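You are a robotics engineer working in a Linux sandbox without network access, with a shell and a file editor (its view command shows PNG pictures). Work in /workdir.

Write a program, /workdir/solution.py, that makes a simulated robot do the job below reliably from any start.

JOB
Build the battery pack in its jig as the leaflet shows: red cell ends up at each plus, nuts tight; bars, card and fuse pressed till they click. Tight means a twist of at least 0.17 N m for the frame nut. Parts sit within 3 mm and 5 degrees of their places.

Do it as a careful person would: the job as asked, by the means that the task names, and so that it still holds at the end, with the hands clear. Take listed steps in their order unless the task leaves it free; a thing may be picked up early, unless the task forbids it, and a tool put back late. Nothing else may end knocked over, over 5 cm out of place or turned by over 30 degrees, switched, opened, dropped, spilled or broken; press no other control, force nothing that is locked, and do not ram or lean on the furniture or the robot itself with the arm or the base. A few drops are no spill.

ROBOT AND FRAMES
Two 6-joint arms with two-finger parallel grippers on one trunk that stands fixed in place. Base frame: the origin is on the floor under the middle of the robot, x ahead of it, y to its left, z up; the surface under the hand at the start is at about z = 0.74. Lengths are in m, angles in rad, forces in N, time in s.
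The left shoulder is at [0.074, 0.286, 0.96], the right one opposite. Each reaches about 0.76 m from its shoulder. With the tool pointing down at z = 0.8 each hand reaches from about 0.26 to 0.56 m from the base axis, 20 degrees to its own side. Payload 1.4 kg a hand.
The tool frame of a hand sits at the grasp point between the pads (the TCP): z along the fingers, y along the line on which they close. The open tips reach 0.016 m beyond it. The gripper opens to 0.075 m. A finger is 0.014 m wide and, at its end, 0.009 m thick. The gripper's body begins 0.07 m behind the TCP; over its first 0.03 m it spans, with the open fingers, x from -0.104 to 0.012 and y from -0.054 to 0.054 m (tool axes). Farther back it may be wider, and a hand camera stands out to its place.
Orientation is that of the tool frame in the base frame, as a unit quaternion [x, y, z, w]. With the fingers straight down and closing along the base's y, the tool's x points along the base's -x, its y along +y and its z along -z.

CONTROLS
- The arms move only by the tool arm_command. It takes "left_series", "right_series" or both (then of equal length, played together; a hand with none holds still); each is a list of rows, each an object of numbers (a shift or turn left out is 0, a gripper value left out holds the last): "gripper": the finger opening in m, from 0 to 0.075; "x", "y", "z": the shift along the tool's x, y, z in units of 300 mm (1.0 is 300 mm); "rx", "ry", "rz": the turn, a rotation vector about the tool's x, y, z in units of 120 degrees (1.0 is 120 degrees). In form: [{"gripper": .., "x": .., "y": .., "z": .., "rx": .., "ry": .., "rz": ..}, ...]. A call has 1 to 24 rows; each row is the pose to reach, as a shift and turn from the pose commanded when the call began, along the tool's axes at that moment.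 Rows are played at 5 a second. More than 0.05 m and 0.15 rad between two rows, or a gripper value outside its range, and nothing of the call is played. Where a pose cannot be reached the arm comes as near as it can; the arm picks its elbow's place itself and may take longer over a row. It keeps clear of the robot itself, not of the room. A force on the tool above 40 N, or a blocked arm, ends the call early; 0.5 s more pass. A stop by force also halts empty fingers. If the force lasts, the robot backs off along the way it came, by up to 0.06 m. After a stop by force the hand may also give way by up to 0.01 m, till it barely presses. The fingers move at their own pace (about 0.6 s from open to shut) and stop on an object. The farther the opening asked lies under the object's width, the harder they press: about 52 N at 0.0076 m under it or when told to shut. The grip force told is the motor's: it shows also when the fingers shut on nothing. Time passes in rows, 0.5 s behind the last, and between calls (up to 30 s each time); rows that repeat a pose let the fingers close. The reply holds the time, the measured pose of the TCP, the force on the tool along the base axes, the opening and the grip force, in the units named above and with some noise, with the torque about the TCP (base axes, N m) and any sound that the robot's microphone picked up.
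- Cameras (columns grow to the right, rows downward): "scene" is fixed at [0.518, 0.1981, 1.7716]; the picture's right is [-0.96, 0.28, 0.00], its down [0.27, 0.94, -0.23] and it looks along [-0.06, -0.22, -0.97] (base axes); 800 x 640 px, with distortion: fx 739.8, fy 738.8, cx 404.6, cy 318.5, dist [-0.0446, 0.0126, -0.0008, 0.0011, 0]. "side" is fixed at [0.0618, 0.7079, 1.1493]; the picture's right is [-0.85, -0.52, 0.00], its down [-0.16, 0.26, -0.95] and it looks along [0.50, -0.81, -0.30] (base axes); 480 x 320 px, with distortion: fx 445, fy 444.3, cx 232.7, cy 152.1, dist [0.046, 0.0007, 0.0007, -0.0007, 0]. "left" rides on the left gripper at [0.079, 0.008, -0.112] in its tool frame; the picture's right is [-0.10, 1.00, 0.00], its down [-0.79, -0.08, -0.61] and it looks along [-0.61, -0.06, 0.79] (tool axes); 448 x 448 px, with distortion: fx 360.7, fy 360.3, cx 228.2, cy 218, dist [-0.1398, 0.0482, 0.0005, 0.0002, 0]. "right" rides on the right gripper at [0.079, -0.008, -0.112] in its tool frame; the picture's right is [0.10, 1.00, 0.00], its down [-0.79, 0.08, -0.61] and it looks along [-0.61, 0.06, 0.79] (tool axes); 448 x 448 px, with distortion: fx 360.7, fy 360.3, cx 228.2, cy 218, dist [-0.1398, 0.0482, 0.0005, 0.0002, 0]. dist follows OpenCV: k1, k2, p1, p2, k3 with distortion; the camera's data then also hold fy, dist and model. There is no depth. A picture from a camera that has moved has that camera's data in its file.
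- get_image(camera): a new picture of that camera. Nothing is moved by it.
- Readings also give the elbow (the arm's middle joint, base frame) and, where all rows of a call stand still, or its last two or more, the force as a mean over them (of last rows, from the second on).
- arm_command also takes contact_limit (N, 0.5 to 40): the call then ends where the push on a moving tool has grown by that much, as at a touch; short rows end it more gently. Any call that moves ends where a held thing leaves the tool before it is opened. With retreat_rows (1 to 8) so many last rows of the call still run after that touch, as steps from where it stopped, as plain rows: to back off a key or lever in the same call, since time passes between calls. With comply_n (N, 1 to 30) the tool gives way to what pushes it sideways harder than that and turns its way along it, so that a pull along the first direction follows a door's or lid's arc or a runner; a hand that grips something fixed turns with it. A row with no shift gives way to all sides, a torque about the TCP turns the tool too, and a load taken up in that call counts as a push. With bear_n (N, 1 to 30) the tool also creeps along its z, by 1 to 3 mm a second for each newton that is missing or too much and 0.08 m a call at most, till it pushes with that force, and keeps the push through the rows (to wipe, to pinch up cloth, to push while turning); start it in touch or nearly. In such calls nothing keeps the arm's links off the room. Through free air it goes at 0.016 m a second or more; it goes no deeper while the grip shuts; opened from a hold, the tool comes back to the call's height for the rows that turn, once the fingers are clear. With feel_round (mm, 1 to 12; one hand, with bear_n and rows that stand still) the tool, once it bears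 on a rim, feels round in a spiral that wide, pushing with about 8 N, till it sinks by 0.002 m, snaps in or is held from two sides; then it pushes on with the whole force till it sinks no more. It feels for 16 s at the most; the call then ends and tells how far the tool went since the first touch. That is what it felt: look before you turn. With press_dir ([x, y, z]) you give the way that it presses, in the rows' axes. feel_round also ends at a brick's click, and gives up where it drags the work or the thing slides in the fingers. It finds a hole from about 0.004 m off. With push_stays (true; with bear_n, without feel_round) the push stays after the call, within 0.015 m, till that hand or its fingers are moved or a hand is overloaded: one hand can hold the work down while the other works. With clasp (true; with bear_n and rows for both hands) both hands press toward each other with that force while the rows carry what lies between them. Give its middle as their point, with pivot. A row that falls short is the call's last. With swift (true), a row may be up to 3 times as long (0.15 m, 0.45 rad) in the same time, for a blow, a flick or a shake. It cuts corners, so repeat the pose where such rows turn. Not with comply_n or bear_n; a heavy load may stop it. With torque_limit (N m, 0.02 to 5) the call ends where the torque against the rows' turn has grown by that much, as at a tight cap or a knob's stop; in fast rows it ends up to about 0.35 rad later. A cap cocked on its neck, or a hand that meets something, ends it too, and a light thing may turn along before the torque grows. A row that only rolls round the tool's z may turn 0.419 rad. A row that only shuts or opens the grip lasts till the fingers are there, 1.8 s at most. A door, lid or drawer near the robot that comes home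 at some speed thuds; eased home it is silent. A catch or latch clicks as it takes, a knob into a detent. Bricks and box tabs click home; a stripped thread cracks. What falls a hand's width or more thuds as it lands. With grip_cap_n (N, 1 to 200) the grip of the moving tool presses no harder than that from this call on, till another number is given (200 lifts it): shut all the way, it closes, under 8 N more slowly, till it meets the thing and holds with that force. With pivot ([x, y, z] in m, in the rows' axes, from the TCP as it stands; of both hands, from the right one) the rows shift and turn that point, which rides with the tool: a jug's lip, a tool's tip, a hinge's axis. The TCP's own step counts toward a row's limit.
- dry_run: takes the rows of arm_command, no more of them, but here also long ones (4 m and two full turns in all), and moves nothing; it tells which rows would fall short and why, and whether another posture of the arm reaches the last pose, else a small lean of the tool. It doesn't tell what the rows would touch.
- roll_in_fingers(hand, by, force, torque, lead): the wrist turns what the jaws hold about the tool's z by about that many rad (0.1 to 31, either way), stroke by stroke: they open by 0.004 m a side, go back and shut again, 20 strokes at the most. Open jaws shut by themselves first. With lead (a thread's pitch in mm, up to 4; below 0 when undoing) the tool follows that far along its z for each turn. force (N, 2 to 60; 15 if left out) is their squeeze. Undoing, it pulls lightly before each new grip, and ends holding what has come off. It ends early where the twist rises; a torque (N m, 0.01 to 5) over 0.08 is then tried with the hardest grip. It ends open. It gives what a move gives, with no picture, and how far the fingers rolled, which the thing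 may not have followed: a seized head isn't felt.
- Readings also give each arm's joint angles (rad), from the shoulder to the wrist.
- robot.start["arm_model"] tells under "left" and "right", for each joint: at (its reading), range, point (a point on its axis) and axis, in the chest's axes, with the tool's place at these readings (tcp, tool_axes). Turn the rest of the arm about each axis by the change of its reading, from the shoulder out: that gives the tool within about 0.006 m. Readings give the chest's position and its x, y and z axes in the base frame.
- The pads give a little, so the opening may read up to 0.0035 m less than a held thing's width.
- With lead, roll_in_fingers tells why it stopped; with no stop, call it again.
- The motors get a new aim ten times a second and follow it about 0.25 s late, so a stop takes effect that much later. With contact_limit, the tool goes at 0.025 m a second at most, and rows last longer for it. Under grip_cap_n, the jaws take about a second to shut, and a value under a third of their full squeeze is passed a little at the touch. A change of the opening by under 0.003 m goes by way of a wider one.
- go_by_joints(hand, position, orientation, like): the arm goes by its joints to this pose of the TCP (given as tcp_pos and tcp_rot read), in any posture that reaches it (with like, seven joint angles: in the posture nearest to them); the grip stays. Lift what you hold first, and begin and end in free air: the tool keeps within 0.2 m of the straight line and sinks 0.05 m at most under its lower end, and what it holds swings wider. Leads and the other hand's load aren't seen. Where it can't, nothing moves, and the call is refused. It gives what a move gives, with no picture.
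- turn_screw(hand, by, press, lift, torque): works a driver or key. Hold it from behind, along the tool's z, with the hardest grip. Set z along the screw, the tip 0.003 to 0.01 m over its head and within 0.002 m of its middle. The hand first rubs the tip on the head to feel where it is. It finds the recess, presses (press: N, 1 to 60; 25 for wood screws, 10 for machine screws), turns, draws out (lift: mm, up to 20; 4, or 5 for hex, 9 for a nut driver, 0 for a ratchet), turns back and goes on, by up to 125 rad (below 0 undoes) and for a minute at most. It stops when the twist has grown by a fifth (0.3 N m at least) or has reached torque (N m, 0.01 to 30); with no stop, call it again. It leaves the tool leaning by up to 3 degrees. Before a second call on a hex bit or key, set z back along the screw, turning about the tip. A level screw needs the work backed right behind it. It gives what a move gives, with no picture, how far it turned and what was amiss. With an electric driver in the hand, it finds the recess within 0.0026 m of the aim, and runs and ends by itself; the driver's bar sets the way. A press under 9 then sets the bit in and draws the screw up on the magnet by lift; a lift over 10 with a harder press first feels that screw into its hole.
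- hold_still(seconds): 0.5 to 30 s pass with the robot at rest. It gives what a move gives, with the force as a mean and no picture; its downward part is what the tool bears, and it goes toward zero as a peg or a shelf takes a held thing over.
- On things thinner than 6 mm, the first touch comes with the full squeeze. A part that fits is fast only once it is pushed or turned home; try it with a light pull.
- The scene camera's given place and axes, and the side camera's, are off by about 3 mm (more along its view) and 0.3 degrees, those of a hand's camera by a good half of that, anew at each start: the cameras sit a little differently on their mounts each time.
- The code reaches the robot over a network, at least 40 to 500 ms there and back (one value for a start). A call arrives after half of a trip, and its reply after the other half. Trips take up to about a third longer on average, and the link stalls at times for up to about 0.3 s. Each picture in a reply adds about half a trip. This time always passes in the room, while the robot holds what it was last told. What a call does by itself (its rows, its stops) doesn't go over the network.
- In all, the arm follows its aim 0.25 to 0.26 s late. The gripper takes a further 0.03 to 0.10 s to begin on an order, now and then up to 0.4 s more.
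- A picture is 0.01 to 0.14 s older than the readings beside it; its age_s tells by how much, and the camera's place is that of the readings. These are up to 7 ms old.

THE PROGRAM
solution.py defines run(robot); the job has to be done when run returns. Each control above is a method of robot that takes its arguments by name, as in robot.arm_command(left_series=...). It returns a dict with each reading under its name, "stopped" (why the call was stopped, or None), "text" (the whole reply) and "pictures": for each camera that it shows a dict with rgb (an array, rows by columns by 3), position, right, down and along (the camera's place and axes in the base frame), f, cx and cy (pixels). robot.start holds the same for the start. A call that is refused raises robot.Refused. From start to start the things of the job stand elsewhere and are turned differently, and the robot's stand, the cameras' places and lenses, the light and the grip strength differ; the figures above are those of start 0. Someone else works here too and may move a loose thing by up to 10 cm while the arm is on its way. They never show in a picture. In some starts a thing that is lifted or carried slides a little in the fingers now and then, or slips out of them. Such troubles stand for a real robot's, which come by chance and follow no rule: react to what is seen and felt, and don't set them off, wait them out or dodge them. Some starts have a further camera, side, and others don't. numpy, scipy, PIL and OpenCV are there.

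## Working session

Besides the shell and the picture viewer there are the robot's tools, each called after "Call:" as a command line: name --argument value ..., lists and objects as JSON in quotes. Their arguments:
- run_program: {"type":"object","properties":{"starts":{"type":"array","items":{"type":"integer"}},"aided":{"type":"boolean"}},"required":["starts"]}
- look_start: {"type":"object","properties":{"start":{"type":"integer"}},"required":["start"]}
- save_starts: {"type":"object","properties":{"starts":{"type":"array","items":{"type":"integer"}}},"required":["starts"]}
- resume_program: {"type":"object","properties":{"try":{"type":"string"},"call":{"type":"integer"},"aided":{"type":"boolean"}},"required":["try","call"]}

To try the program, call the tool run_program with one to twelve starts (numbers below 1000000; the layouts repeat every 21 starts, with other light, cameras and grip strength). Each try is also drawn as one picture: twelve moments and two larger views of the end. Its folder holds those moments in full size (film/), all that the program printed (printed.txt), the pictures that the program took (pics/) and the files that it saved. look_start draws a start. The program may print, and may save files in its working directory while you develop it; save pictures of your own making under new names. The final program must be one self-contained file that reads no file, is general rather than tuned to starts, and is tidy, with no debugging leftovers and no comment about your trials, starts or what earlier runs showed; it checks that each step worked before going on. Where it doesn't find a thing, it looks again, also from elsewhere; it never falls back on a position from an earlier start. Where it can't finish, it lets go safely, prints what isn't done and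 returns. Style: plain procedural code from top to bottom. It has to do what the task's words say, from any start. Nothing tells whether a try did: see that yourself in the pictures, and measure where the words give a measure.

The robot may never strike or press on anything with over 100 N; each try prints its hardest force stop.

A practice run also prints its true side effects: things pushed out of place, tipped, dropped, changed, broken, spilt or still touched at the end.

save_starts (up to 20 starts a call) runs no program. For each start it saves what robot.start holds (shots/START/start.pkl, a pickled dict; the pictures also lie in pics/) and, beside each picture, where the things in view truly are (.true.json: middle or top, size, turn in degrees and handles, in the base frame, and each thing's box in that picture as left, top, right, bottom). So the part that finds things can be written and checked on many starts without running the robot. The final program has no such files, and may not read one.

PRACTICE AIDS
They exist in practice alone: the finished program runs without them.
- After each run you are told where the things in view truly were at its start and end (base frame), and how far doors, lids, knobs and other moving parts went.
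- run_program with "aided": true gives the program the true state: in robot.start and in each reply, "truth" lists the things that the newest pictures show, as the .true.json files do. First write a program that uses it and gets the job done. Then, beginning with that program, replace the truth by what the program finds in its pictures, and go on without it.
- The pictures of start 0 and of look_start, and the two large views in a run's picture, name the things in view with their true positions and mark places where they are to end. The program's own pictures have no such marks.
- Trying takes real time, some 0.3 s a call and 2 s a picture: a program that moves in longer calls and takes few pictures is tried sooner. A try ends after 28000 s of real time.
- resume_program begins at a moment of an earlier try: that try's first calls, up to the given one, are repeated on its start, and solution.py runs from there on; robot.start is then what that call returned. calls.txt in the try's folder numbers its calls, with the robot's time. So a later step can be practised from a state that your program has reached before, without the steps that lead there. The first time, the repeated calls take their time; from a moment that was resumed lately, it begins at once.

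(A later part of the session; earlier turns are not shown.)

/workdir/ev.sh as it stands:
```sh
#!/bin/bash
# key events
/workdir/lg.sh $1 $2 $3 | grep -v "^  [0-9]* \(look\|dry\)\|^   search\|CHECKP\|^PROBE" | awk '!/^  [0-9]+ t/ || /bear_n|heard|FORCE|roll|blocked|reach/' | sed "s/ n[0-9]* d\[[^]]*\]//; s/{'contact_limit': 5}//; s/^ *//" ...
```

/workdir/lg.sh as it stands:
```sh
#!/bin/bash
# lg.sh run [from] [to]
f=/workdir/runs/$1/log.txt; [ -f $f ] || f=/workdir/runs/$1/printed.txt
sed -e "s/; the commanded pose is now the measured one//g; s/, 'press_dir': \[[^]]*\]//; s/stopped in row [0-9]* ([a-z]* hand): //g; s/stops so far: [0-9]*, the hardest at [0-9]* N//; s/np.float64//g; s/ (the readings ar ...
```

View /workdir/runs/022_start71/film.png

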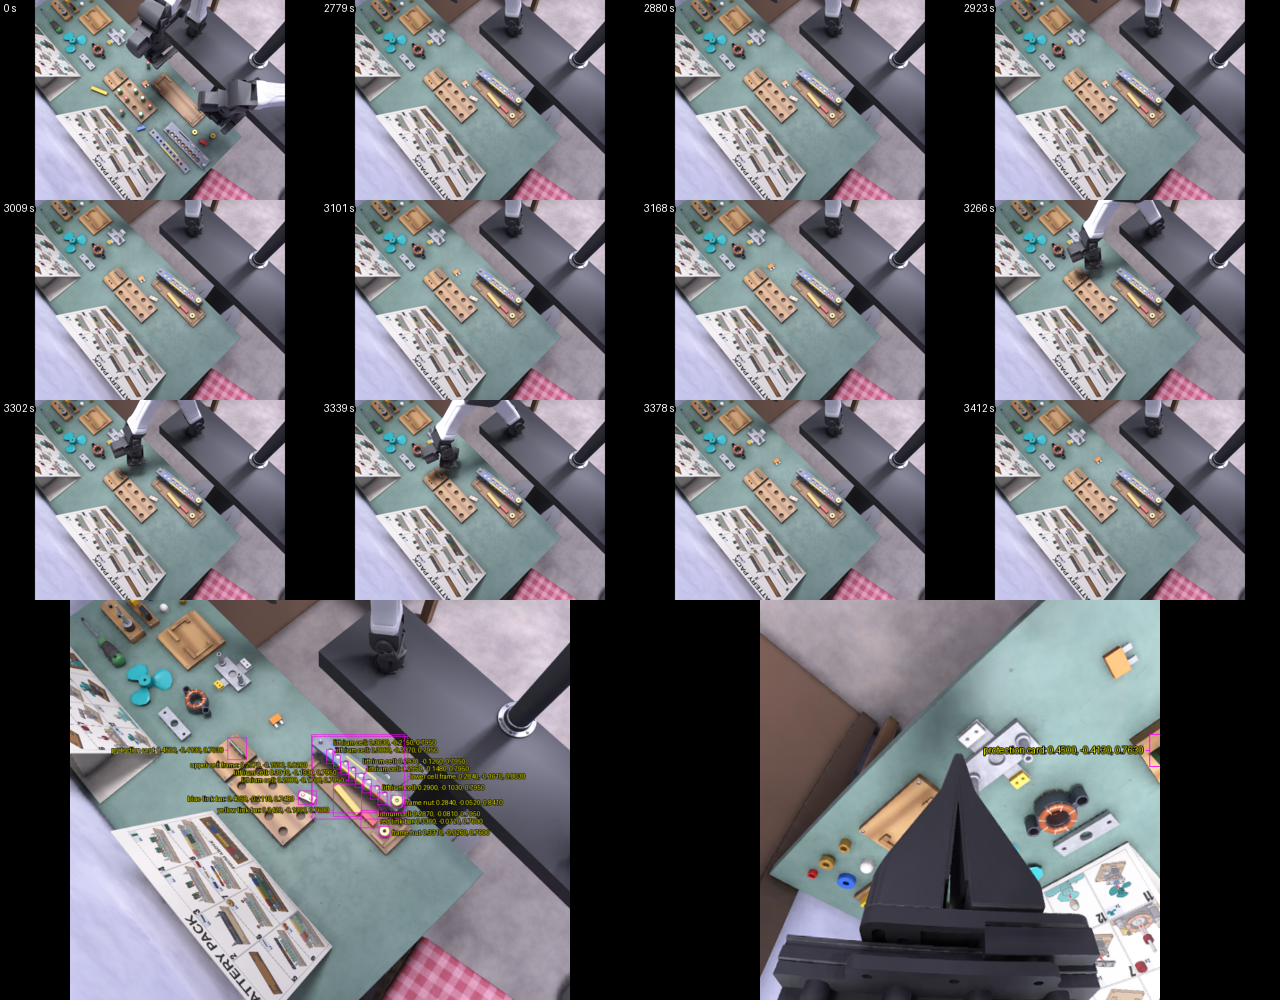

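```bash
cd /workdir; grep -n -A22 "def tighten" src_019/j_skills.py; for r in runs/01[4-9]_* runs/022_*; do r=$(basename $r); n=$(grep -c " roll " runs/$r/log.txt); [ $n -gt 0 ] && { echo == $r; W=400 ./lg.sh $r | grep -A3 " roll " | grep " roll \|nut out" | sed "s/n0 d //; s/'hand': '[a-z]*', //; s/fingers //; s/'//g; s/, lead: 1.1//" | cut -c1-200 | head -22; }; done 2>/dev/null | head -190
```

```text
116:def tighten(arm, nut, spot):
117-    """Screws down a nut that sits on its post."""
118-    height = (where(arm)[2, 3] - where(nut)[2, 3])
119-    for _ in range(6):
120-        reply = act("roll_in_fingers", hand=arm.name, by=20, force=15, torque=0.28, lead=1.1)
121-        unsettle(arm)
122-        look_at(arm, nut, [0.5, 0.5, 2, 0.01, 0.01, 0])
123-        if "twist" in (reply["stopped"] or "") and standing_out(nut, spot) < 2:
124-            return
125-        middle = np.r_[pose_of(spot)[:2, 3], where(nut)[2, 3] + height]
126-        servo(arm, pointing_down(middle, np.arctan2(-where(arm)[1, 0], -where(arm)[0, 0])), 1)
127-    raise Trouble("the nut does not come tight")
128-
129-
130-def install(arm, seat, spot):
131-    """Puts the held part in its seat, and makes it fast."""
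132-    thing = arm.held
133-    clicked = sink_in(arm, spot)
134-    if seat.clicks and not clicked:
135-        clicks = world.clicks
136-        bear_down(arm, 28)
137-        clicked = world.clicks > clicks
138-    if thing.kind == "nut":
== 022_start63
  443 t1298 roll l got[3.9 0 0.2] F[-0.2 -0.9 1.2] gap34.0 {by: 16, force: 15, torque: 0.28}  rolled: 5.829 strokes: 7
      in? True nut out 3.7 [0.3 -0.2 3.7][2.2 -2.5 0]
  448 t1368 roll l got[2.7 3.4 4.1] F[-0.4 -0.1 0] gap36.6 {by: 16, force: 15, torque: 0.28}  rolled: 6.615 strokes: 7
      in? True nut out 2.7 [0.4 0 2.7][2.0 -2.7 0]
  452 t1439 roll l got[2.0 1.1 1.6] F[-3.3 1.0 0.3] gap53.8 {by: 16, force: 15, torque: 0.28}  rolled: 5.568 strokes: 6
      in? True nut out 2.0 [0.7 0.2 2.0][1.9 -2.8 0]
  456 t1506 roll l got[1.7 2.3 2.7] F[-1.4 0.9 -0.8] gap34.7 {by: 16, force: 15, torque: 0.28}  rolled: 6.109 strokes: 7
      in? True nut out 1.3 [0.8 0.3 1.3][1.8 -3.1 0]
  461 t1581 roll l got[-1.0 -3.0 1.5] F[0.1 -1.7 -0.4] gap74.6 {by: 16, force: 15, torque: 0.28}  rolled: 2.461 strokes: 4
      in? True nut out 1.4 [1.0 0.2 1.4][2.0 -3.1 0]
  467 t1656 roll l got[1.6 2.7 -1.0] F[-2.2 2.1 0] gap34.9 {by: 16, force: 15, torque: 0.28}  rolled: 7.505 strokes: 8
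      in? True nut out 0.3 [0.8 0.5 0.3][2.0 -3.0 0]
  470 t1716 roll l got[2.1 0.4 -1.5] F[0.8 -1.0 1.3] gap23.3 {by: 16, force: 15, torque: 0.28} the arm has no room for the strokes rolled: 5.323 strokes: 7 stopped: the arm has no room for the strokes
      in? True nut out -0.6 [1.0 0 -0.6][2.1 -2.9 0]
  472 t1761 roll l got[-28.1 10.6 2.9] F[0.3 -0.4 -1.4] gap0.0 {by: 16, force: 15, torque: 0.28} the grip shut on nothing rolled: 2.182 strokes: 2 stopped: the grip shut on nothing
      in? True nut out -1.0 [1.3 -0.2 -1.0][1.9 -2.6 0]
  1638 t4629 roll r got[0.2 3.0 4.7] F[-0.1 -0.7 0.1] gap74.8 {by: 16, force: 15, torque: 0.28}  rolled: 15.882 strokes: 6
      in? True nut out 3.3 [1.7 -0.7 3.3][0.4 -0.8 0.1]
  1642 t4703 roll r got[-1.2 1.0 0.1] F[-3.9 -0.7 -0.6] gap54.6 {by: 16, force: 15, torque: 0.28}  rolled: 9.425 strokes: 6
      in? True nut out 1.4 [1.3 -1.0 1.4][0.3 -1.1 0.1]
  1646 t4774 roll r got[0.0 0 1.3] F[1.5 0.5 -0.3] gap74.9 {by: 16, force: 15, torque: 0.28}  rolled: 6.301 strokes: 4
      in? True nut out 0.4 [1.5 -1.0 0.3][0.3 -1.5 0.1]
== 022_start67
  358 t730 roll l got[-8.8 -0.8 -8.6] F[0.6 1.2 0.6] gap23.2 {by: 16, force: 15, torque: 0.28} the arm has no room for the strokes  rolled: 5.358 strokes: 6 stopped: the arm has no room for the stroke
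      in? True nut out 5.2 [0.8 0.1 5.2][0.3 -1.2 0.3]
  364 t775 roll l got[-3.0 -2.5 -4.3] F[2.0 0.6 0.4] gap21.9 {by: 16, force: 15, torque: 0.28} the arm has no room for the strokes  rolled: 2.845 strokes: 5 stopped: the arm has no room for the stroke
      in? True nut out 4.7 [0.6 0 4.7][0.3 -1.1 0.3]
  370 t813 roll l got[-0.3 -0.4 -1.9] F[1.5 -1.1 0.9] gap21.7 {by: 16, force: 15, torque: 0.28} the arm has no room for the strokes  rolled: 1.012 strokes: 4 stopped: the arm has no room for the strok
      in? True nut out 3.7 [0.6 -0.2 3.7][0.2 -1.1 0.3]
  376 t842 roll l got[-11.9 -2.9 -5.4] F[-2.6 1.5 0.2] gap0.0 {by: 16, force: 15, torque: 0.28} the grip shut on nothing  rolled: 0.593 strokes: 1 stopped: the grip shut on nothing
      in? True nut out 4.4 [0.9 0 4.4][0.6 -1.1 0.3]
  382 t849 roll l got[0.0 0 0] F[0.9 -2.7 -1.0] gap0.0 {by: 16, force: 15, torque: 0.28} the jaws are shut, and hold nothing  rolled: 0 strokes: 0 stopped: the jaws are shut, and hold nothing
      in? False nut out 4.3 [14.6 1.0 4.3][0.8 -0.6 0.3]
  412 t931 roll l got[-9.8 -1.1 -5.2] F[1.7 -1.6 1.3] gap23.2 {by: 16, force: 15, torque: 0.28} the arm has no room for the strokes  rolled: 3.368 strokes: 5 stopped: the arm has no room for the strok
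      in? True nut out 3.5 [0.6 0 3.4][-0.2 0 -1.7]
  418 t1039 roll l got[-7.7 14.0 -4.3] F[-0.7 0.4 -0.5] gap75.1 {by: 16, force: 15, torque: 0.28} the twist at the wrist rose to the torque asked for  rolled: 4.66 strokes: 6 stopped: the twist at the
      in? False nut out 3.3 [-0.3 -0.2 3.3][0.4 -0.2 -1.7]
      in? True nut out 3.3 [-0.3 -0.2 3.3][0.4 -0.2 -1.7]
  421 t1083 roll l got[-9.6 -4.9 -6.1] F[-1.2 2.0 0.2] gap17.0 {by: 16, force: 15, torque: 0.28} the arm has no room for the strokes  rolled: 3.735 strokes: 5 stopped: the arm has no room for the stro
      in? True nut out 2.1 [0.2 -0.3 2.1][0.8 -0.5 -1.7]
  458 t1170 roll l got[-2.0 2.9 -5.4] F[1.5 -1.4 0.5] gap21.8 {by: 16, force: 15, torque: 0.28} the arm has no room for the strokes  rolled: 3.77 strokes: 5 stopped: the arm has no room for the stroke
      in? True nut out 0.5 [0.1 -0.5 0.5][0.3 -1.0 -0.7]
  463 t1220 roll l got[-4.6 -4.0 -5.9] F[2.2 -0.6 1.5] gap21.6 {by: 16, force: 15, torque: 0.28} the arm has no room for the strokes  rolled: 3.281 strokes: 6 stopped: the arm has no room for the stro
      in? True nut out 0.8 [0.3 -0.2 0.8][0.1 -1.4 -0.7]
  469 t1318 roll l got[2.3 0.1 -0.9] F[-0.2 2.1 1.0] gap23.0 {by: 16, force: 15, torque: 0.28} the arm has no room for the strokes  rolled: 2.827 strokes: 6 stopped: the arm has no room for the stroke
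== 022_start70
  452 t701 roll l got[0.9 -2.3 -7.2] F[2.4 -1.5 0.8] gap26.3 {by: 16, force: 15, torque: 0.28} the grip shut on nothing rolled: 4.189 strokes: 5 stopped: the grip shut on nothing
      in? True nut out 4.9 [0.9 -0.4 4.9][1.1 -0.1 -0.2]
  457 t731 roll l got[-5.9 -0.8 -2.8] F[0.5 2.1 0] gap21.8 {by: 16, force: 15, torque: 0.28} the arm has no room for the strokes rolled: 1.1 strokes: 4 stopped: the arm has no room for the strokes
      in? True nut out 9.2 [0.4 -2.0 9.2][1.7 -1.2 -0.2]
  463 t782 roll l got[-4.6 -3.9 -4.6] F[0.5 0.1 -0.2] gap0.1 {by: 16, force: 15, torque: 0.28} the grip shut on nothing rolled: 2.81 strokes: 4 stopped: the grip shut on nothing
      in? False nut out 5.5 [8.2 -0.6 5.4][1.5 0.5 -0.2]
  809 t1457 roll l got[-1.1 -1.0 -2.5] F[-2.0 0.7 0.1] gap0.1 {by: 16, force: 15, torque: 0.28} the grip shut on nothing rolled: 0 strokes: 0 stopped: the grip shut on nothing
      in? True nut out 7.8 [-1.4 1.1 7.8][0.3 -0.3 0]
  813 t1462 roll l got[0.2 0 0.1] F[-1.1 0.7 -1.1] gap0.1 {by: 16, force: 15, torque: 0.28} the jaws are shut, and hold nothing rolled: 0 strokes: 0 stopped: the jaws are shut, and hold nothing
      in? True nut out 7.8 [-1.4 1.1 7.8][0.3 -0.3 0]
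  815 t1465 roll l got[0.3 -1.3 0.5] F[-0.7 -0.1 -0.5] gap0.1 {by: 16, force: 15, torque: 0.28} the jaws are shut, and hold nothing rolled: 0 strokes: 0 stopped: the jaws are shut, and hold nothing
      in? True nut out 7.8 [-1.4 1.1 7.8][0.3 -0.3 0]
  817 t1468 roll l got[0.2 -1.1 0.5] F[0.8 0 -0.1] gap0.1 {by: 16, force: 15, torque: 0.28} the jaws are shut, and hold nothing rolled: 0 strokes: 0 stopped: the jaws are shut, and hold nothing
      in? True nut out 7.8 [-1.4 1.1 7.8][0.3 -0.3 0]
  819 t1470 roll l got[0.3 -1.2 0.3] F[-0.5 -0.5 -1.7] gap0.1 {by: 16, force: 15, torque: 0.28} the jaws are shut, and hold nothing rolled: 0 strokes: 0 stopped: the jaws are shut, and hold nothing
      in? True nut out 7.8 [-1.4 1.1 7.8][0.3 -0.3 0]
  821 t1473 roll l got[0.3 -1.2 0.4] F[-0.1 -0.6 -0.9] gap0.1 {by: 16, force: 15, torque: 0.28} the jaws are shut, and hold nothing rolled: 0 strokes: 0 stopped: the jaws are shut, and hold nothing
      in? True nut out 7.8 [-1.4 1.1 7.8][0.3 -0.3 0]
  823 t1476 roll l got[0.4 -1.0 0.2] F[0.8 -0.8 -0.7] gap0.1 {by: 16, force: 15, torque: 0.28} the jaws are shut, and hold nothing rolled: 0 strokes: 0 stopped: the jaws are shut, and hold nothing
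      in? True nut out 7.8 [-1.4 1.1 7.8][0.3 -0.3 0]
  825 t1479 roll l got[0.4 -1.0 0.1] F[0.3 -0.8 -0.3] gap0.1 {by: 16, force: 15, torque: 0.28} the jaws are shut, and hold nothing rolled: 0 strokes: 0 stopped: the jaws are shut, and hold nothing
      in? True nut out 7.8 [-1.4 1.1 7.8][0.3 -0.3 0]
== 022_start71
  437 t778 roll l got[4.0 2.9 -3.2] F[0.0 -1.3 -0.4] gap35.0 {by: 16, force: 15, torque: 0.28}  rolled: 10.647 strokes: 9
      in? True nut out 4.1 [1.4 -0.4 4.1][0.8 -1.8 -0.1]
  441 t844 roll l got[1.0 1.5 -4.6] F[-0.7 0.6 -1.0] gap54.2 {by: 16, force: 15, torque: 0.28}  rolled: 8.447 strokes: 6
      in? True nut out 3.0 [1.5 0.2 3.0][1.0 -2.3 -0.1]
  444 t913 roll l got[-0.8 0.7 -3.2] F[1.2 -1.6 -0.1] gap36.6 {by: 16, force: 15, torque: 0.28}  rolled: 7.627 strokes: 7
      in? True nut out 2.0 [1.6 0.3 2.0][1.0 -2.9 -0.1]
  449 t987 roll l got[0.8 0.3 -0.5] F[-0.3 0.2 0] gap56.7 {by: 16, force: 15, torque: 0.28}  rolled: 5.882 strokes: 6
      in? True nut out 0.9 [1.6 0.4 0.9][1.3 -3.0 -0.1]
  453 t1058 roll l got[1.6 1.5 -2.4] F[1.9 -2.3 0] gap34.3 {by: 16, force: 15, torque: 0.28}  rolled: 7.33 strokes: 8
      in? True nut out 0 [1.6 0.4 0][1.4 -3.1 -0.1]
  456 t1140 roll l got[15.2 2.1 -2.9] F[0.4 -0.6 -0.7] gap74.8 {by: 16, force: 15, torque: 0.28}  rolled: 5.219 strokes: 5
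      in? True nut out 0.1 [1.8 0 0.1][1.5 -3.2 -0.1]
  459 t1194 roll l got[10.3 2.2 -0.6] F[1.1 -2.8 1.6] gap17.6 {by: 16, force: 15, torque: 0.28} the arm has no room for the strokes rolled: 2.251 strokes: 5 stopped: the arm has no room for the stroke
      in? True nut out 0.2 [1.6 -0.1 0.2][1.3 -3.2 -0.1]
  465 t1223 roll l got[-3.1 16.3 -1.4] F[-1.4 2.2 -0.6] gap0.1 {by: 16, force: 15, torque: 0.28} the grip shut on nothing rolled: 017 strokes: 1 stopped: the grip shut on nothing
      in? True nut out 0.2 [1.6 0 0.2][1.3 -3.2 -0.1]
  500 t1288 roll r got[12.8 14.1 -4.8] F[-0.9 -2.1 -0.4] gap0.0 {by: 16, force: 15, torque: 0.28} the grip shut on nothing rolled: 0 strokes: 0 stopped: the grip shut on nothing
      in? True nut out 2.0 [0.5 0.6 2.0][0.2 5.0 -0.3]
  506 t1296 roll r got[-27.6 -24.3 9.6] F[-0.5 1.3 1.0] gap0.0 {by: 16, force: 15, torque: 0.28} the jaws are shut, and hold nothing rolled: 0 strokes: 0 stopped: the jaws are shut, and hold nothing
      in? True nut out 2.0 [0.5 0.6 2.0][0.2 5.0 -0.3]
  511 t1303 roll r got[0.1 0.1 0.1] F[1.3 0.4 -0.6] gap0.0 {by: 16, force: 15, torque: 0.28} the jaws are shut, and hold nothing rolled: 0 strokes: 0 stopped: the jaws are shut, and hold nothing
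      in? True nut out 2.0 [0.5 0.6 2.0][0.2 5.0 -0.3]
== 022_start80
  368 t600 roll l got[-1.0 0 -1.1] F[1.0 -1.3 1.0] gap23.5 {by: 16, force: 15, torque: 0.28} the arm has no room for the strokes rolled: 1.169 strokes: 4 stopped: the arm has no room for the strokes
      in? True nut out 5.6 [0.6 0.4 5.6][1.4 -0.3 -0.4]
  374 t638 roll l got[-0.3 0.2 0.5] F[-1.2 1.8 -1.5] gap21.7 {by: 16, force: 15, torque: 0.28} the arm has no room for the strokes rolled: 0.209 strokes: 3 stopped: the arm has no room for the strokes
      in? True nut out 5.4 [0.9 0.4 5.3][1.8 -0.8 -0.4]
  378 t674 roll l got[-0.4 0.1 -1.6] F[-2.3 1.3 0.3] gap23.1 {by: 16, force: 15, torque: 0.28} the arm has no room for the strokes rolled: 0.82 strokes: 3 stopped: the arm has no room for the strokes
      in? True nut out 4.7 [1.2 0.3 4.6][1.9 -1.3 -0.4]
  384 t738 roll l got[-1.7 -1.1 -4.1] F[1.2 -2.0 0.3] gap74.9 {by: 16, force: 15, torque: 0.28}  rolled: 6.109 strokes: 4
      in? True nut out 4.0 [0.8 0.9 4.0][2.2 -1.4 -0.4]
  389 t788 roll l got[-0.7 -0.1 -2.9] F[2.6 -1.8 1.8] gap22.9 {by: 16, force: 15, torque: 0.28} the arm has no room for the strokes rolled: 1.71 strokes: 4 stopped: the arm has no room for the strokes
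      in? True nut out 3.9 [0.8 1.2 3.9][2.3 -1.4 -0.4]
  395 t816 roll l got[-4.6 -3.6 0.6] F[2.6 -0.3 1.8] gap22.1 {by: 16, force: 15, torque: 0.28} the arm has no room for the strokes rolled: 052 strokes: 3 stopped: the arm has no room for the strokes
      in? True nut out 3.2 [0.8 0.4 3.2][2.3 -1.6 -0.4]
  401 t895 roll l got[2.2 -0.9 -10.2] F[-0.6 0.7 0.9] gap74.8 {by: 16, force: 15, torque: 0.28}  rolled: 5.969 strokes: 5
      in? True nut out 2.2 [1.1 0.5 2.2][1.8 -2.1 -0.4]
  407 t981 roll l got[16.0 18.5 -15.7] F[-1.7 1.1 1.3] gap0.0 {by: 16, force: 15, torque: 0.28} the grip shut on nothing rolled: 5.952 strokes: 5 stopped: the grip shut on nothing
      in? True nut out 1.9 [0.6 0.8 1.9][1.1 -1.4 -0.4]
  457 t1060 roll l got[-11.3 -6.7 -4.4] F[-1.0 0.6 0.9] gap0.0 {by: 16, force: 15, torque: 0.28} the grip shut on nothing rolled: 3.316 strokes: 2 stopped: the grip shut on nothing
      in? False nut out 9.2 [11.2 2.3 9.1][-0.3 0.4 -0.3]
  481 t1154 roll l got[-3.5 -1.7 -6.4] F[-0.8 -1.2 0] gap0.0 {by: 16, force: 15, torque: 0.28} the grip shut on nothing rolled: 07 strokes: 1 stopped: the grip shut on nothing
      in? True nut out 7.6 [2.3 -3.1 7.6][0.5 -0.8 -0.1]
  485 t1160 roll l got[0.0 0 -0.1] F[-0.6 0.3 0.6] gap0.0 {by: 16, force: 15, torque: 0.28} the jaws are shut, and hold nothing rolled: 0 strokes: 0 stopped: the jaws are shut, and hold nothing
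      in? True nut out 7.6 [2.3 -3.1 7.6][0.5 -0.8 -0.1]
```

```bash
cd /workdir; for r in runs/01[3-6]_*; do r=$(basename $r); n=$(W=400 ./lg.sh $r | grep -c " roll"); [ $n -gt 0 ] && { echo == $r; W=500 ./lg.sh $r | grep -A2 " roll" | sed "s/n0 d //; s/'hand': '[a-z]*', //; s/fingers //; s/'//g" | cut -c1-260 | head -30; }; done 2>/dev/null | head -90; grep -i -h "twist\|crack" runs/022*/log.txt | cut -c1-400 | head
```

```text
== 014_start9
  259 t571 roll l got[-5.8 0.4 -1.9] F[0.9 -1.0 -0.6] gap74.9 {by: 12, force: 15, torque: 0.25, lead: 1.5}  rolled: 9.599 strokes: 4
   nut [-4.4 0.9 4.9]
  260 t634 roll l got[2.4 -0.3 -2.0] F[2.4 -0.8 -0.7] gap54.8 {by: 12, force: 15, torque: 0.25, lead: 1.5}  rolled: 12.008 strokes: 5
   nut [-2.1 -0.5 3.1]
  261 t694 roll l got[0.4 1.2 -2.4] F[-0.6 -0.7 0.2] gap54.8 {by: 12, force: 15, torque: 0.25, lead: 1.5}  rolled: 12.008 strokes: 5
   nut [-1.4 -0.5 1.0]
  262 t764 roll l got[1.0 1.5 -0.1] F[-2.0 0.6 0.2] gap74.5 {by: 12, force: 15, torque: 0.25, lead: 1.5} the twist at the wrist rose to the torque asked for rolled: 3.944 strokes: 4 stopped: the twist at the wrist rose to the torque asked for
   nut [-0.7 2.3 0.7]
  263 t765 l n3 d[0.0 0 0] got[-0.4 0 -0.3] F[0.4 0.6 0.3] gap28.9  
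--
  284 t830 roll l got[3.6 7.1 -15.2] F[-4.4 2.5 -0.1] gap5.3 {by: 12, force: 15, torque: 0.25, lead: 1.5} the grip shut on nothing heard: thud rolled: 3.491 strokes: 2 stopped: the grip shut on nothing
   nut [-0.7 1.6 -0.5]
  285 t831 l n3 d[0.0 0 0] got[-0.2 0.4 -0.6] F[1.9 -1.5 0.5] gap29.4  
  1648 t4845 roll r n0 d got[-4.4 -0.8 -0.7] F[-0.1 0.6 0.2] gap55.0 {'hand': 'right', 'by': 16, 'force': 15, 'torque': 0.28, 'lead': 1.1} the twist at the wrist rose to the torque asked for fingers rolled: 7.732 strokes: 5 stopped: the twist at the wrist rose to the torque asked for
  418 t1039 roll l n0 d got[-7.7 14.0 -4.3] F[-0.7 0.4 -0.5] gap75.1 {'hand': 'left', 'by': 16, 'force': 15, 'torque': 0.28, 'lead': 1.1} the twist at the wrist rose to the torque asked for stops so far: 2, the hardest at 40 N fingers rolled: 4.66 strokes: 6 stopped: the twist at the wrist rose to the torque asked for
```

```bash
cd /workdir; W=170 ./ev.sh 022_start63 0 445 | head -230
```

```text
[]
PICK holder left at[505.1 74.4 737.7] cost 1.0 legs 1 pitch 25/25 pad[0.0 0 11.0]
AIM [0.0 0]
lower holder [0.1 -0.3 9.1] -> [-0.3 -0.2 2.3][0.4 -0.2 -0.1]
lower holder [-0.3 -0.2 2.3] -> [-0.5 -0.1 1.3][0.3 -0.1 -0.1]
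in? True holder out 1.7 [-0.7 -0.3 1.1][0.2 -0.1 0]
in? True holder out 0.9 [-0.6 0.2 0.6][0.1 -0.1 0]
SEAT holde 42 real 312
PICK plus cell right at[353.0 -277.1 738.1] cost 1.1 legs 1 pitch 30/30 pad[0.0 0 57.0]
52 t144 r got[15.2 58.4 63.3] F[1.5 0.7 0.5] gap0.0  the held thing left the tool heard: thud, thud, thud the held thing left the tool
the plus cell slipped out of the fingers
CLEAR HANDS
LOSE plus cell [357.4 -214.0 839.7]
PICK plus cell right at[459.7 -141.2 737.7] cost 0.8 legs 1 pitch 25/25 pad[0.0 0 57.0]
AIM [0.0 0]
SLID plus cell 1.4
lower plus cell [0.1 0.4 15.2] -> [1.3 0.3 1.4][-0.2 -0.2 0.1]
in? True plus cell out 1.6 [0.3 1.0 1.6][-0.3 -0.3 0.3]
in? True plus cell out -0.8 [0.7 0.4 -0.8][-0.3 -0.6 0.3]
SEAT plus  162 real 572
LOSE minus cell [409.4 -501.6 737.9]
PICK plus cell right at[587.7 -236.3 741.7] cost 1.4 legs 1 pitch 30/30 pad[0 0 57.0]
AIM [0.0 0]
lower plus cell [-0.2 0 15.4] -> [1.0 1.9 0.5][0.1 -0.1 0.4]
SLID plus cell 1.4
in? True plus cell out 0.6 [0.3 1.0 0.6][-1.0 -0.2 0.4]
in? True plus cell out -0.7 [0.6 1.2 -0.7][0.2 -0.6 0.4]
SEAT plus  144 real 814
PICK plus cell right at[644.6 -221.3 737.7] cost 2.5 legs 1 pitch 40/40 pad[0.0 0 57.0]
AIM [0.0 0]
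lower plus cell [-0.3 0 15.3] -> [0.0 -0.1 0.2][-0.3 -0.1 -0.2]
in? True plus cell out 0.4 [-0.5 0.5 0.4][-0.2 -0.1 0]
in? True plus cell out 0 [-0.5 0.7 -0.1][0 0.6 0]
SEAT plus  60 real 924
no plus cell is to be seen
CLEAR HANDS
no plus cell is to be seen
CLEAR HANDS
no plus cell is to be seen
CLEAR HANDS
no plus cell is to be seen
CLEAR HANDS
no plus cell is to be seen
CLEAR HANDS
no plus cell is to be seen
CLEAR HANDS
no plus cell is to be seen
CLEAR HANDS
no plus cell is to be seen
CLEAR HANDS
no plus cell is to be seen
CLEAR HANDS
no plus cell is to be seen
CLEAR HANDS
no plus cell is to be seen
CLEAR HANDS
no plus cell is to be seen
CLEAR HANDS
no plus cell is to be seen
CLEAR HANDS
no plus cell is to be seen
CLEAR HANDS
SEAT plus  FAILED 6 real 1386
PICK minus cell right at[532.5 -236.4 741.7] cost 0.7 legs 1 pitch 20/20 pad[0 0 57.0]
AIM [0.0 0]
lower minus cell [0.1 -0.5 15.9] -> [0.6 -0.2 2.3][0.1 -0.3 0]
lower minus cell [0.6 -0.2 2.3] -> [0.7 -0.6 -0.1][0.0 -0.3 0.1]
in? True minus cell out 0.3 [-0.5 0 0.3][0.1 -0.2 0.3]
in? True minus cell out -0.2 [-0.1 -1.6 -0.2][-1.7 0 0.2]
SEAT minus 259 real 1477
PICK minus cell right at[532.4 -186.3 741.7] cost 0.8 legs 1 pitch 20/20 pad[0 0 57.0]
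AIM [0.0 0]
SLID minus cell 1.4
lower minus cell [-0.1 -0.1 16.4] -> [-0.4 0.5 13.1][0.0 -0.3 0.1]
lower minus cell [-0.4 0.5 13.1] -> [0.3 0 13.1][0.0 -0.3 0.1]
260 t815 r got[-0.3 -0.6 -1.3] F[2.2 1.4 9.5] gap16.7 {'bear_n': 8, 'feel_round': 4}   [0001, 0002, 0]
bear_down minus cell [0.3 0 13.1] -> [8.6 3.2 14.0][1.4 -2.3 0.2]
in? False minus cell out 14.7 [7.6 0.6 14.7][0.1 -2.3 0.2]
AIM [-1.3 0]
SLID minus cell 6.0
lower minus cell [-1.1 0.1 15.2] -> [-1.2 -0.6 12.6][-0.2 0.1 -0.2]
lower minus cell [-1.2 -0.6 12.6] -> [-1.4 -0.1 12.6][0 0.1 -0.2]
272 t847 r got[-1.4 1.4 -1.5] F[-1.5 -0.9 8.6] gap16.7 {'bear_n': 8, 'feel_round': 4}   [0.0, 0001, 0]
bear_down minus cell [-1.4 -0.1 12.6] -> [-2.1 2.3 12.3][1.0 -0.7 -0.4]
in? False minus cell out 12.9 [-2.2 1.6 12.9][1.0 -0.7 -0.5]
AIM [1.3 0]
lower minus cell [1.6 0 16.1] -> [1.8 0.1 2.6][0.3 -0.3 0]
lower minus cell [1.8 0.1 2.6] -> [1.9 0.1 0.6][0.3 -0.3 0]
SLID minus cell 6.0
in? False minus cell out 8.1 [0.7 3.1 8.1][-3.1 0.2 0]
AIM [0.0 1.2]
SLID minus cell 6.0
lower minus cell [0.0 1.5 15.9] -> [-0.4 0.3 0.5][-0.2 0 0.1]
in? True minus cell out 1.1 [-0.2 -1.3 1.1][-0.1 0 0]
in? True minus cell out 0.7 [-0.3 -1.6 0.7][-0.6 0.3 0]
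SEAT minus 134 real 1735
PICK minus cell right at[588.3 -286.4 741.5] cost 1.1 legs 1 pitch 26/25 pad[0 0 57.0]
AIM [0.0 0]
lower minus cell [0.5 0 15.8] -> [0.3 0 15.5][-0.1 -0.1 -0.2]
lower minus cell [0.3 0 15.5] -> [0.5 0.2 15.5][-0.1 -0.2 -0.2]
321 t946 r got[-1.0 0.1 -1.9] F[-2.1 -2.3 7.3] gap16.8 {'bear_n': 8, 'feel_round': 4}   [0.0, 0002, 0004]
bear_down minus cell [0.5 0.2 15.5] -> [2.8 -0.1 15.2][0 -3.0 0]
in? False minus cell out 15.0 [1.7 -0.7 15.0][-0.2 -2.8 -0.1]
AIM [-1.3 0]
lower minus cell [-1.4 -0.1 15.7] -> [-1.2 -0.2 11.6][0 0 0.1]
lower minus cell [-1.2 -0.2 11.6] -> [-1.2 -0.5 1.5][0 0.1 0]
in? True minus cell out 1.7 [-1.5 -0.1 1.7][0.0 0.2 0.1]
in? True minus cell out 0.7 [-1.6 0.3 0.7][0.5 0.9 0.1]
SEAT minus 87 real 1890
PICK minus cell right at[587.8 -136.1 741.8] cost 2.1 legs 1 pitch 31/30 pad[0.0 0 57.0]
AIM [0.0 0]
lower minus cell [0.3 -0.1 14.9] -> [-1.1 -0.1 14.0][0.1 0.6 0]
lower minus cell [-1.1 -0.1 14.0] -> [-1.3 0.4 14.0][0.4 0.4 0.1]
362 t1024 r got[1.1 1.5 -14.1] F[-0.4 -0.6 3.3] gap16.8 {'bear_n': 8, 'feel_round': 4} SANK  [0.0014, 0007, 0137] SANK
bear_down minus cell [-1.3 0.4 14.0] -> [-0.3 1.2 -0.1][0.7 0.2 -0.1]
in? True minus cell out 0.1 [0.1 0 0.1][0.7 0.2 -0.1]
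in? True minus cell out 0.7 [0.5 0.5 0.7][1.5 -0.1 -0.2]
SEAT minus 59 real 1991
DRAG frame left [621.4 98.1 737.8] shift [-128.0 0 0] z [ 0.47 -0.17 -0.87] x [-0.81  0.3  -0.5 ]
379 t1073 l got[-100.2 -10.8 -3.8] F[5.2 -0.2 7.7] gap0.0 {'bear_n': 6} 
PICK frame left at[532.0 87.2 737.9] cost 2.5 legs 1 pitch 35/35 pad[0.0 0 11.5]
AIM [0.0 0]
lower frame [-0.3 0.3 27.0] -> [0.1 0.7 26.6][0.1 0.2 0.1]
lower frame [0.1 0.7 26.6] -> [-0.3 0.7 7.7][0.2 0.2 -0.1]
409 t1153 l got[0.9 -0.4 -11.7] F[0.4 0 9.6] gap28.9 {'bear_n': 8, 'feel_round': 4}   [0001, 0002, 0009]
bear_down frame [-0.3 0.7 7.7] -> [1.1 -2.6 -1.7][-2.4 -1.0 -0.2]
SLID frame 1.4
in? True frame out -0.8 [0.2 -1.2 -1.2][-0.1 -0.5 -0.3]
in? True frame out -0.9 [0.1 -1.3 -1.5][-0.3 -0.3 -0.3]
SEAT frame 130 real 2243
PICK nut left at[358.3 169.3 738.2] cost 1.0 legs 1 pitch 0/0 pad[0 0 11.0]
AIM [0.0 0]
lower nut [-0.3 -0.3 16.8] -> [-0.4 -0.2 13.7][-0.3 -0.1 -0.2]
lower nut [-0.4 -0.2 13.7] -> [-0.3 0 13.6][-0.1 -0.2 -0.2]
440 t1233 l got[-0.5 -1.5 -14.1] F[-1.4 1.8 7.4] gap21.2 {'bear_n': 8, 'feel_round': 4}   [0002, 0, 0027]
bear_down nut [-0.3 0 13.6] -> [-1.9 -0.6 0.4][1.5 -2.5 -0.1]
SLID nut 1.4
in? True nut out 3.4 [-0.3 -0.7 3.4][1.6 -2.8 0]
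443 t1298 roll l n0 d got[3.9 0 0.2] F[-0.2 -0.9 1.2] gap34.0 {'hand': 'left', 'by': 16, 'force': 15, 'torque': 0.28, 'lead': 1.1}  fingers rolled: 5.829 strokes: 7
in? True nut out 3.7 [0.3 -0.2 3.7][2.2 -2.5 0]
```

```bash
cd /workdir; wc -l src/*.py dev/*.py; ls; df -h . | tail -1; cat build.py; cat dev/run1.py; cat dev/hooks.py
```

```text
    79 src/a_geom.py
   155 src/b_parts.py
   190 src/c_filter.py
    13 src/col.py
   278 src/d_vision.py
   270 src/e_find.py
   300 src/f_plan.py
   175 src/g_move.py
    27 src/h_seats.py
   143 src/i_look.py
   241 src/j_skills.py
    20 dev/comp.py
    26 dev/dry.py
   102 dev/hooks.py
    45 dev/peck.py
    35 dev/probe.py
    12 dev/run1.py
    33 dev/servo.py
    44 dev/short.py
    19 dev/side.py
  2207 total
ba0.py
ba1.py
ba2.py
bb0.py
bb1.py
bb2.py
build.py
c1.py
collect.py
cp.py
crop.py
crop2.py
cs.py
cs2.py
cs3.py
d1.py
d2.py
d3.py
d4.py
d5.py
d6.py
d7.py
d8.py
d9.py
dd.py
dev
e1.py
e2.py
e3.py
e4.py
e5.py
e6.py
e7.py
ed.py
ev.sh
ex.py
fit.py
g1.py
g2.py
k1.py
k2.py
k3.py
k4.py
kin.py
lg.sh
lib.py
mod.py
p1.py
p2.py
p3.py
pics
q.py
q2.py
rk.py
runs
sh.py
shots
solution.py
src
src_014
src_015
src_016
src_019
src_021
st.py
start0
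t1.py
t2.py
t3.py
t4.py
t5.py
t6.py
t7.py
t8.py
u.py
v
/dev/vda        252G   15G   67G  18% /
import sys,glob,os
parts=['a_geom','col']+sorted(os.path.basename(p)[:-3] for p in glob.glob('/workdir/src/[b-y]_*.py'))
text=''.join(open(f'/workdir/src/{p}.py').read() for p in parts if os.path.exists(f'/workdir/src/{p}.py'))
for extra in sys.argv[1:]: text+='\n\n'+open(extra).read()
open('/workdir/solution.py','w').write(text.rstrip()+'\n')
print(len(text.splitlines()),'lines')
def run(robot):
    robot=Spy(robot)
    try:
        set_up(robot); get_bearings()
        print([(t.kind,t.found) for t in world.things if not t.found])
        out=[]
        for seat in world.seats:
            t=D.t; ok=fill_seat(seat); out.append(f"{seat.kind[:5]}{'' if ok else ' FAILED'} {D.t-t:.0f}"); print('SEAT',out[-1],f'real {time.time()-D.t0:.0f}')
            if not ok and seat.kind in ('holder','frame'): break
        [park(a) for a in world.arms]; look_from_above()
        say(', '.join(out),f'real {time.time()-D.t0:.0f}')
    except Exception: traceback.print_exc(file=__import__('sys').stdout)
import pickle,os,time,traceback
from PIL import Image
np.set_printoptions(linewidth=200,suppress=True,precision=2)
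D=Record(n=0,t=0,t0=time.time(),pics=0)
import builtins
LOG=open('log.txt','a',buffering=1)
def print(*a,**k): builtins.print(*a,**{**k,'file':LOG})
def say(*a): print(*a); builtins.print(*a)
def fmt(v): return '['+' '.join(f'{x:.1f}' for x in v)+']'
def six(v): return fmt(np.asarray(v)*[1,1,1,57.3,57.3,57.3])
class Spy:
    def __init__(s,r): s.r=r; s.start=r.start; s.Refused=r.Refused
    def __getattr__(s,name):
        f=getattr(s.r,name)
        def g(**k):
            r=f(**k); D.n+=1
            if 'time' in r:
                D.t=r['time']; h=k.get('hand') or ('left' if 'left_series' in k else 'right'); rows=k.get(h+'_series',[])
                std=('time','left','right','chest')
                extra=[l for l in r['text'].split('\n') if not l.startswith(std) or 'hand' in l[:12]]
                last=[rows[-1].get(c,0)*300 for c in 'xyz'] if rows else []
                a=[x for x in world.arms if x.name==h][0]
                print(f"  {D.n} t{D.t:.0f} {name[:4]} {h[0]} n{len(rows)} d{fmt(a.read[:3,:3]@last) if rows else ''} got{fmt(read_pose(r,h)[:3,3]-a.read[:3,3])} F{fmt(r[h+'_wrist_force'])} gap{r[h+'_finger_gap']*1000:.1f}",{a:b for a,b in k.items() if 'series' not in a} or '',r['stopped'] or '',*extra)
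            elif name=='dry_run': print(' ',D.n,'dry',r['text'][:100])
            return r
        return g
def draw(shot,s=2):
    im=cv2.resize(np.uint8(shot.rgb),None,fx=s,fy=s,interpolation=cv2.INTER_CUBIC)
    pl=placed(known())
    if pl:
        sg=in_sight(shot,where(shot.camera),pl,pl)
        for p in pixels_of(shot,sg.edges[:,:3]): cv2.circle(im,tuple(np.round(((p+.5)*s-.5)*16).astype(int)),9,(255,0,255),-1,cv2.LINE_AA,4)
    return im
def state():
    return {k:v for k,v in world.__dict__.items() if k not in('robot','last')}
def slim():
    for t in world.things: t.__dict__.pop('grips',None); t.__dict__.pop('result',None)
def checkpoint(extra=None):
    slim(); pickle.dump((state(),D.n,extra),open(f'ck{D.n:04d}.pkl','wb')); print('CHECKPOINT',D.n,f'real {time.time()-D.t0:.0f}s')
_develop=develop
def develop(picture,camera):
    shapes=[t.__dict__.pop('shape') for t in world.things]; slim()
    pickle.dump((picture,camera,state()),open(f'p{D.n:04d}.pkl','wb'))
    for t,s in zip(world.things,shapes): t.shape=s
    return _develop(picture,camera)
_look=look
def look(arm):
    before=where(arm); loc=[t.local for t in world.things]
    shot=_look(arm); out=[]
    for t,l in zip(world.things,loc):
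        if t.found and t.seen is not None:
            d=offset(l,t.local); big=length(d[:3])>.4 or t is arm.held
            if big or not t.seen: out.append(f"{t.kind}{'' if t.seen else '!!'} {t.result.support:.2f}/{t.result.colour:.2f}"+(six(d) if big else '') if t.result else t.kind+'!!none')
    print(f'  {D.n} look {arm.name[0]} hand',six(offset(before,where(arm))),' '.join(out))
    return shot
_pick=pick
def pick(leg):
    pit=lambda M:round(np.arctan2(-M[2,0],-M[2,2])/DEG)
    print(f"PICK {leg.thing.kind} {leg.arm.name} at{fmt(where(leg.thing)[:3,3])} cost {leg.cost:.1f} legs {len(leg.legs)} pitch {pit(where(leg.thing)@leg.grip)}/{pit(pose_of(leg.spot)@leg.grip)} pad{fmt(apply(leg.grip,(0,0,PAD)))}")
    return _pick(leg)
def restore(robot,path):
    st,D.n,extra=pickle.load(open(path,'rb')); world.__dict__.update(st); world.robot=robot
    for t in world.things: t.shape=shape_of(t.kind)
    for s,n in zip(world.seats,leaflet_steps()): s.__dict__.update({k:v for k,v in n.__dict__.items() if k!='thing'})
    return extra
def rel(thing,spot):
    d=offset(pose_of(spot),where(thing)); R=where(spot.base)[:3,:3].T
    return fmt(R@(where(thing)[:3,3]-pose_of(spot)[:3,3]))+fmt(R@pose_of(spot)[:3,:3]@d[3:]*57.3)
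_in=is_in
def is_in(thing,spot,h):
    v=_in(thing,spot,h); print(f'      in? {v} {thing.kind} out {standing_out(thing,spot):.1f}',rel(thing,spot)); return v
def traced(name):
    f=globals()[name]
    def g(arm,*a,**o):
        t=arm.held if getattr(D,'held',None) is arm.held else None
        b=t and rel(t,D.spot); f(arm,*a,**o)
        if t: print('      '+name,t.kind,b.split(']')[0]+'] ->',rel(t,D.spot))
    globals()[name]=g
traced('lower'); traced('bear_down')
_lu=line_up
def line_up(arm,spot,aim): D.spot=spot; D.held=arm.held; print('    AIM',fmt(aim)); return _lu(arm,spot,aim)
_pd0=put_down
def put_down(arm,spot): D.spot=spot; D.held=arm.held; print('PUT',arm.held.kind,fmt(pose_of(spot)[:3,3])); return _pd0(arm,spot)
_pp=plan_press
def plan_press(thing):
    w=_pp(thing); M=where(thing)@w[1]; print('THUMB',thing.kind,w[0].name,'z',M[:3,2],'x',M[:3,0]); return w
_sd=slide_doubt
def slide_doubt(shot,thing):
    d=_sd(shot,thing)
    if d[0]>.5: print('      SLID',thing.kind,d[0])
    return d
_ch=clear_hands
def clear_hands(): print('CLEAR HANDS'); _ch()
_pd=plan_drag
def plan_drag(thing):
    w=_pd(thing); M=where(thing)@w[1]; print('DRAG',thing.kind,w[0].name,fmt(where(thing)[:3,3]),'shift',fmt(w[2]),'z',M[:3,2],'x',M[:3,0]); return w
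_lose=lose
def lose(thing): print('LOSE',thing.kind,fmt(where(thing)[:3,3])); _lose(thing)
_search=search
def search(shot,thing,turns,least):
    _search(shot,thing,turns,least)
    if D.n>8: print('   search',thing.kind,least,thing.seen,[(round(r[0],2),fmt((where(r[1])@r[2])[:3,3]),round(r[2][2,2],1)) for r in world.last[:2]])
```

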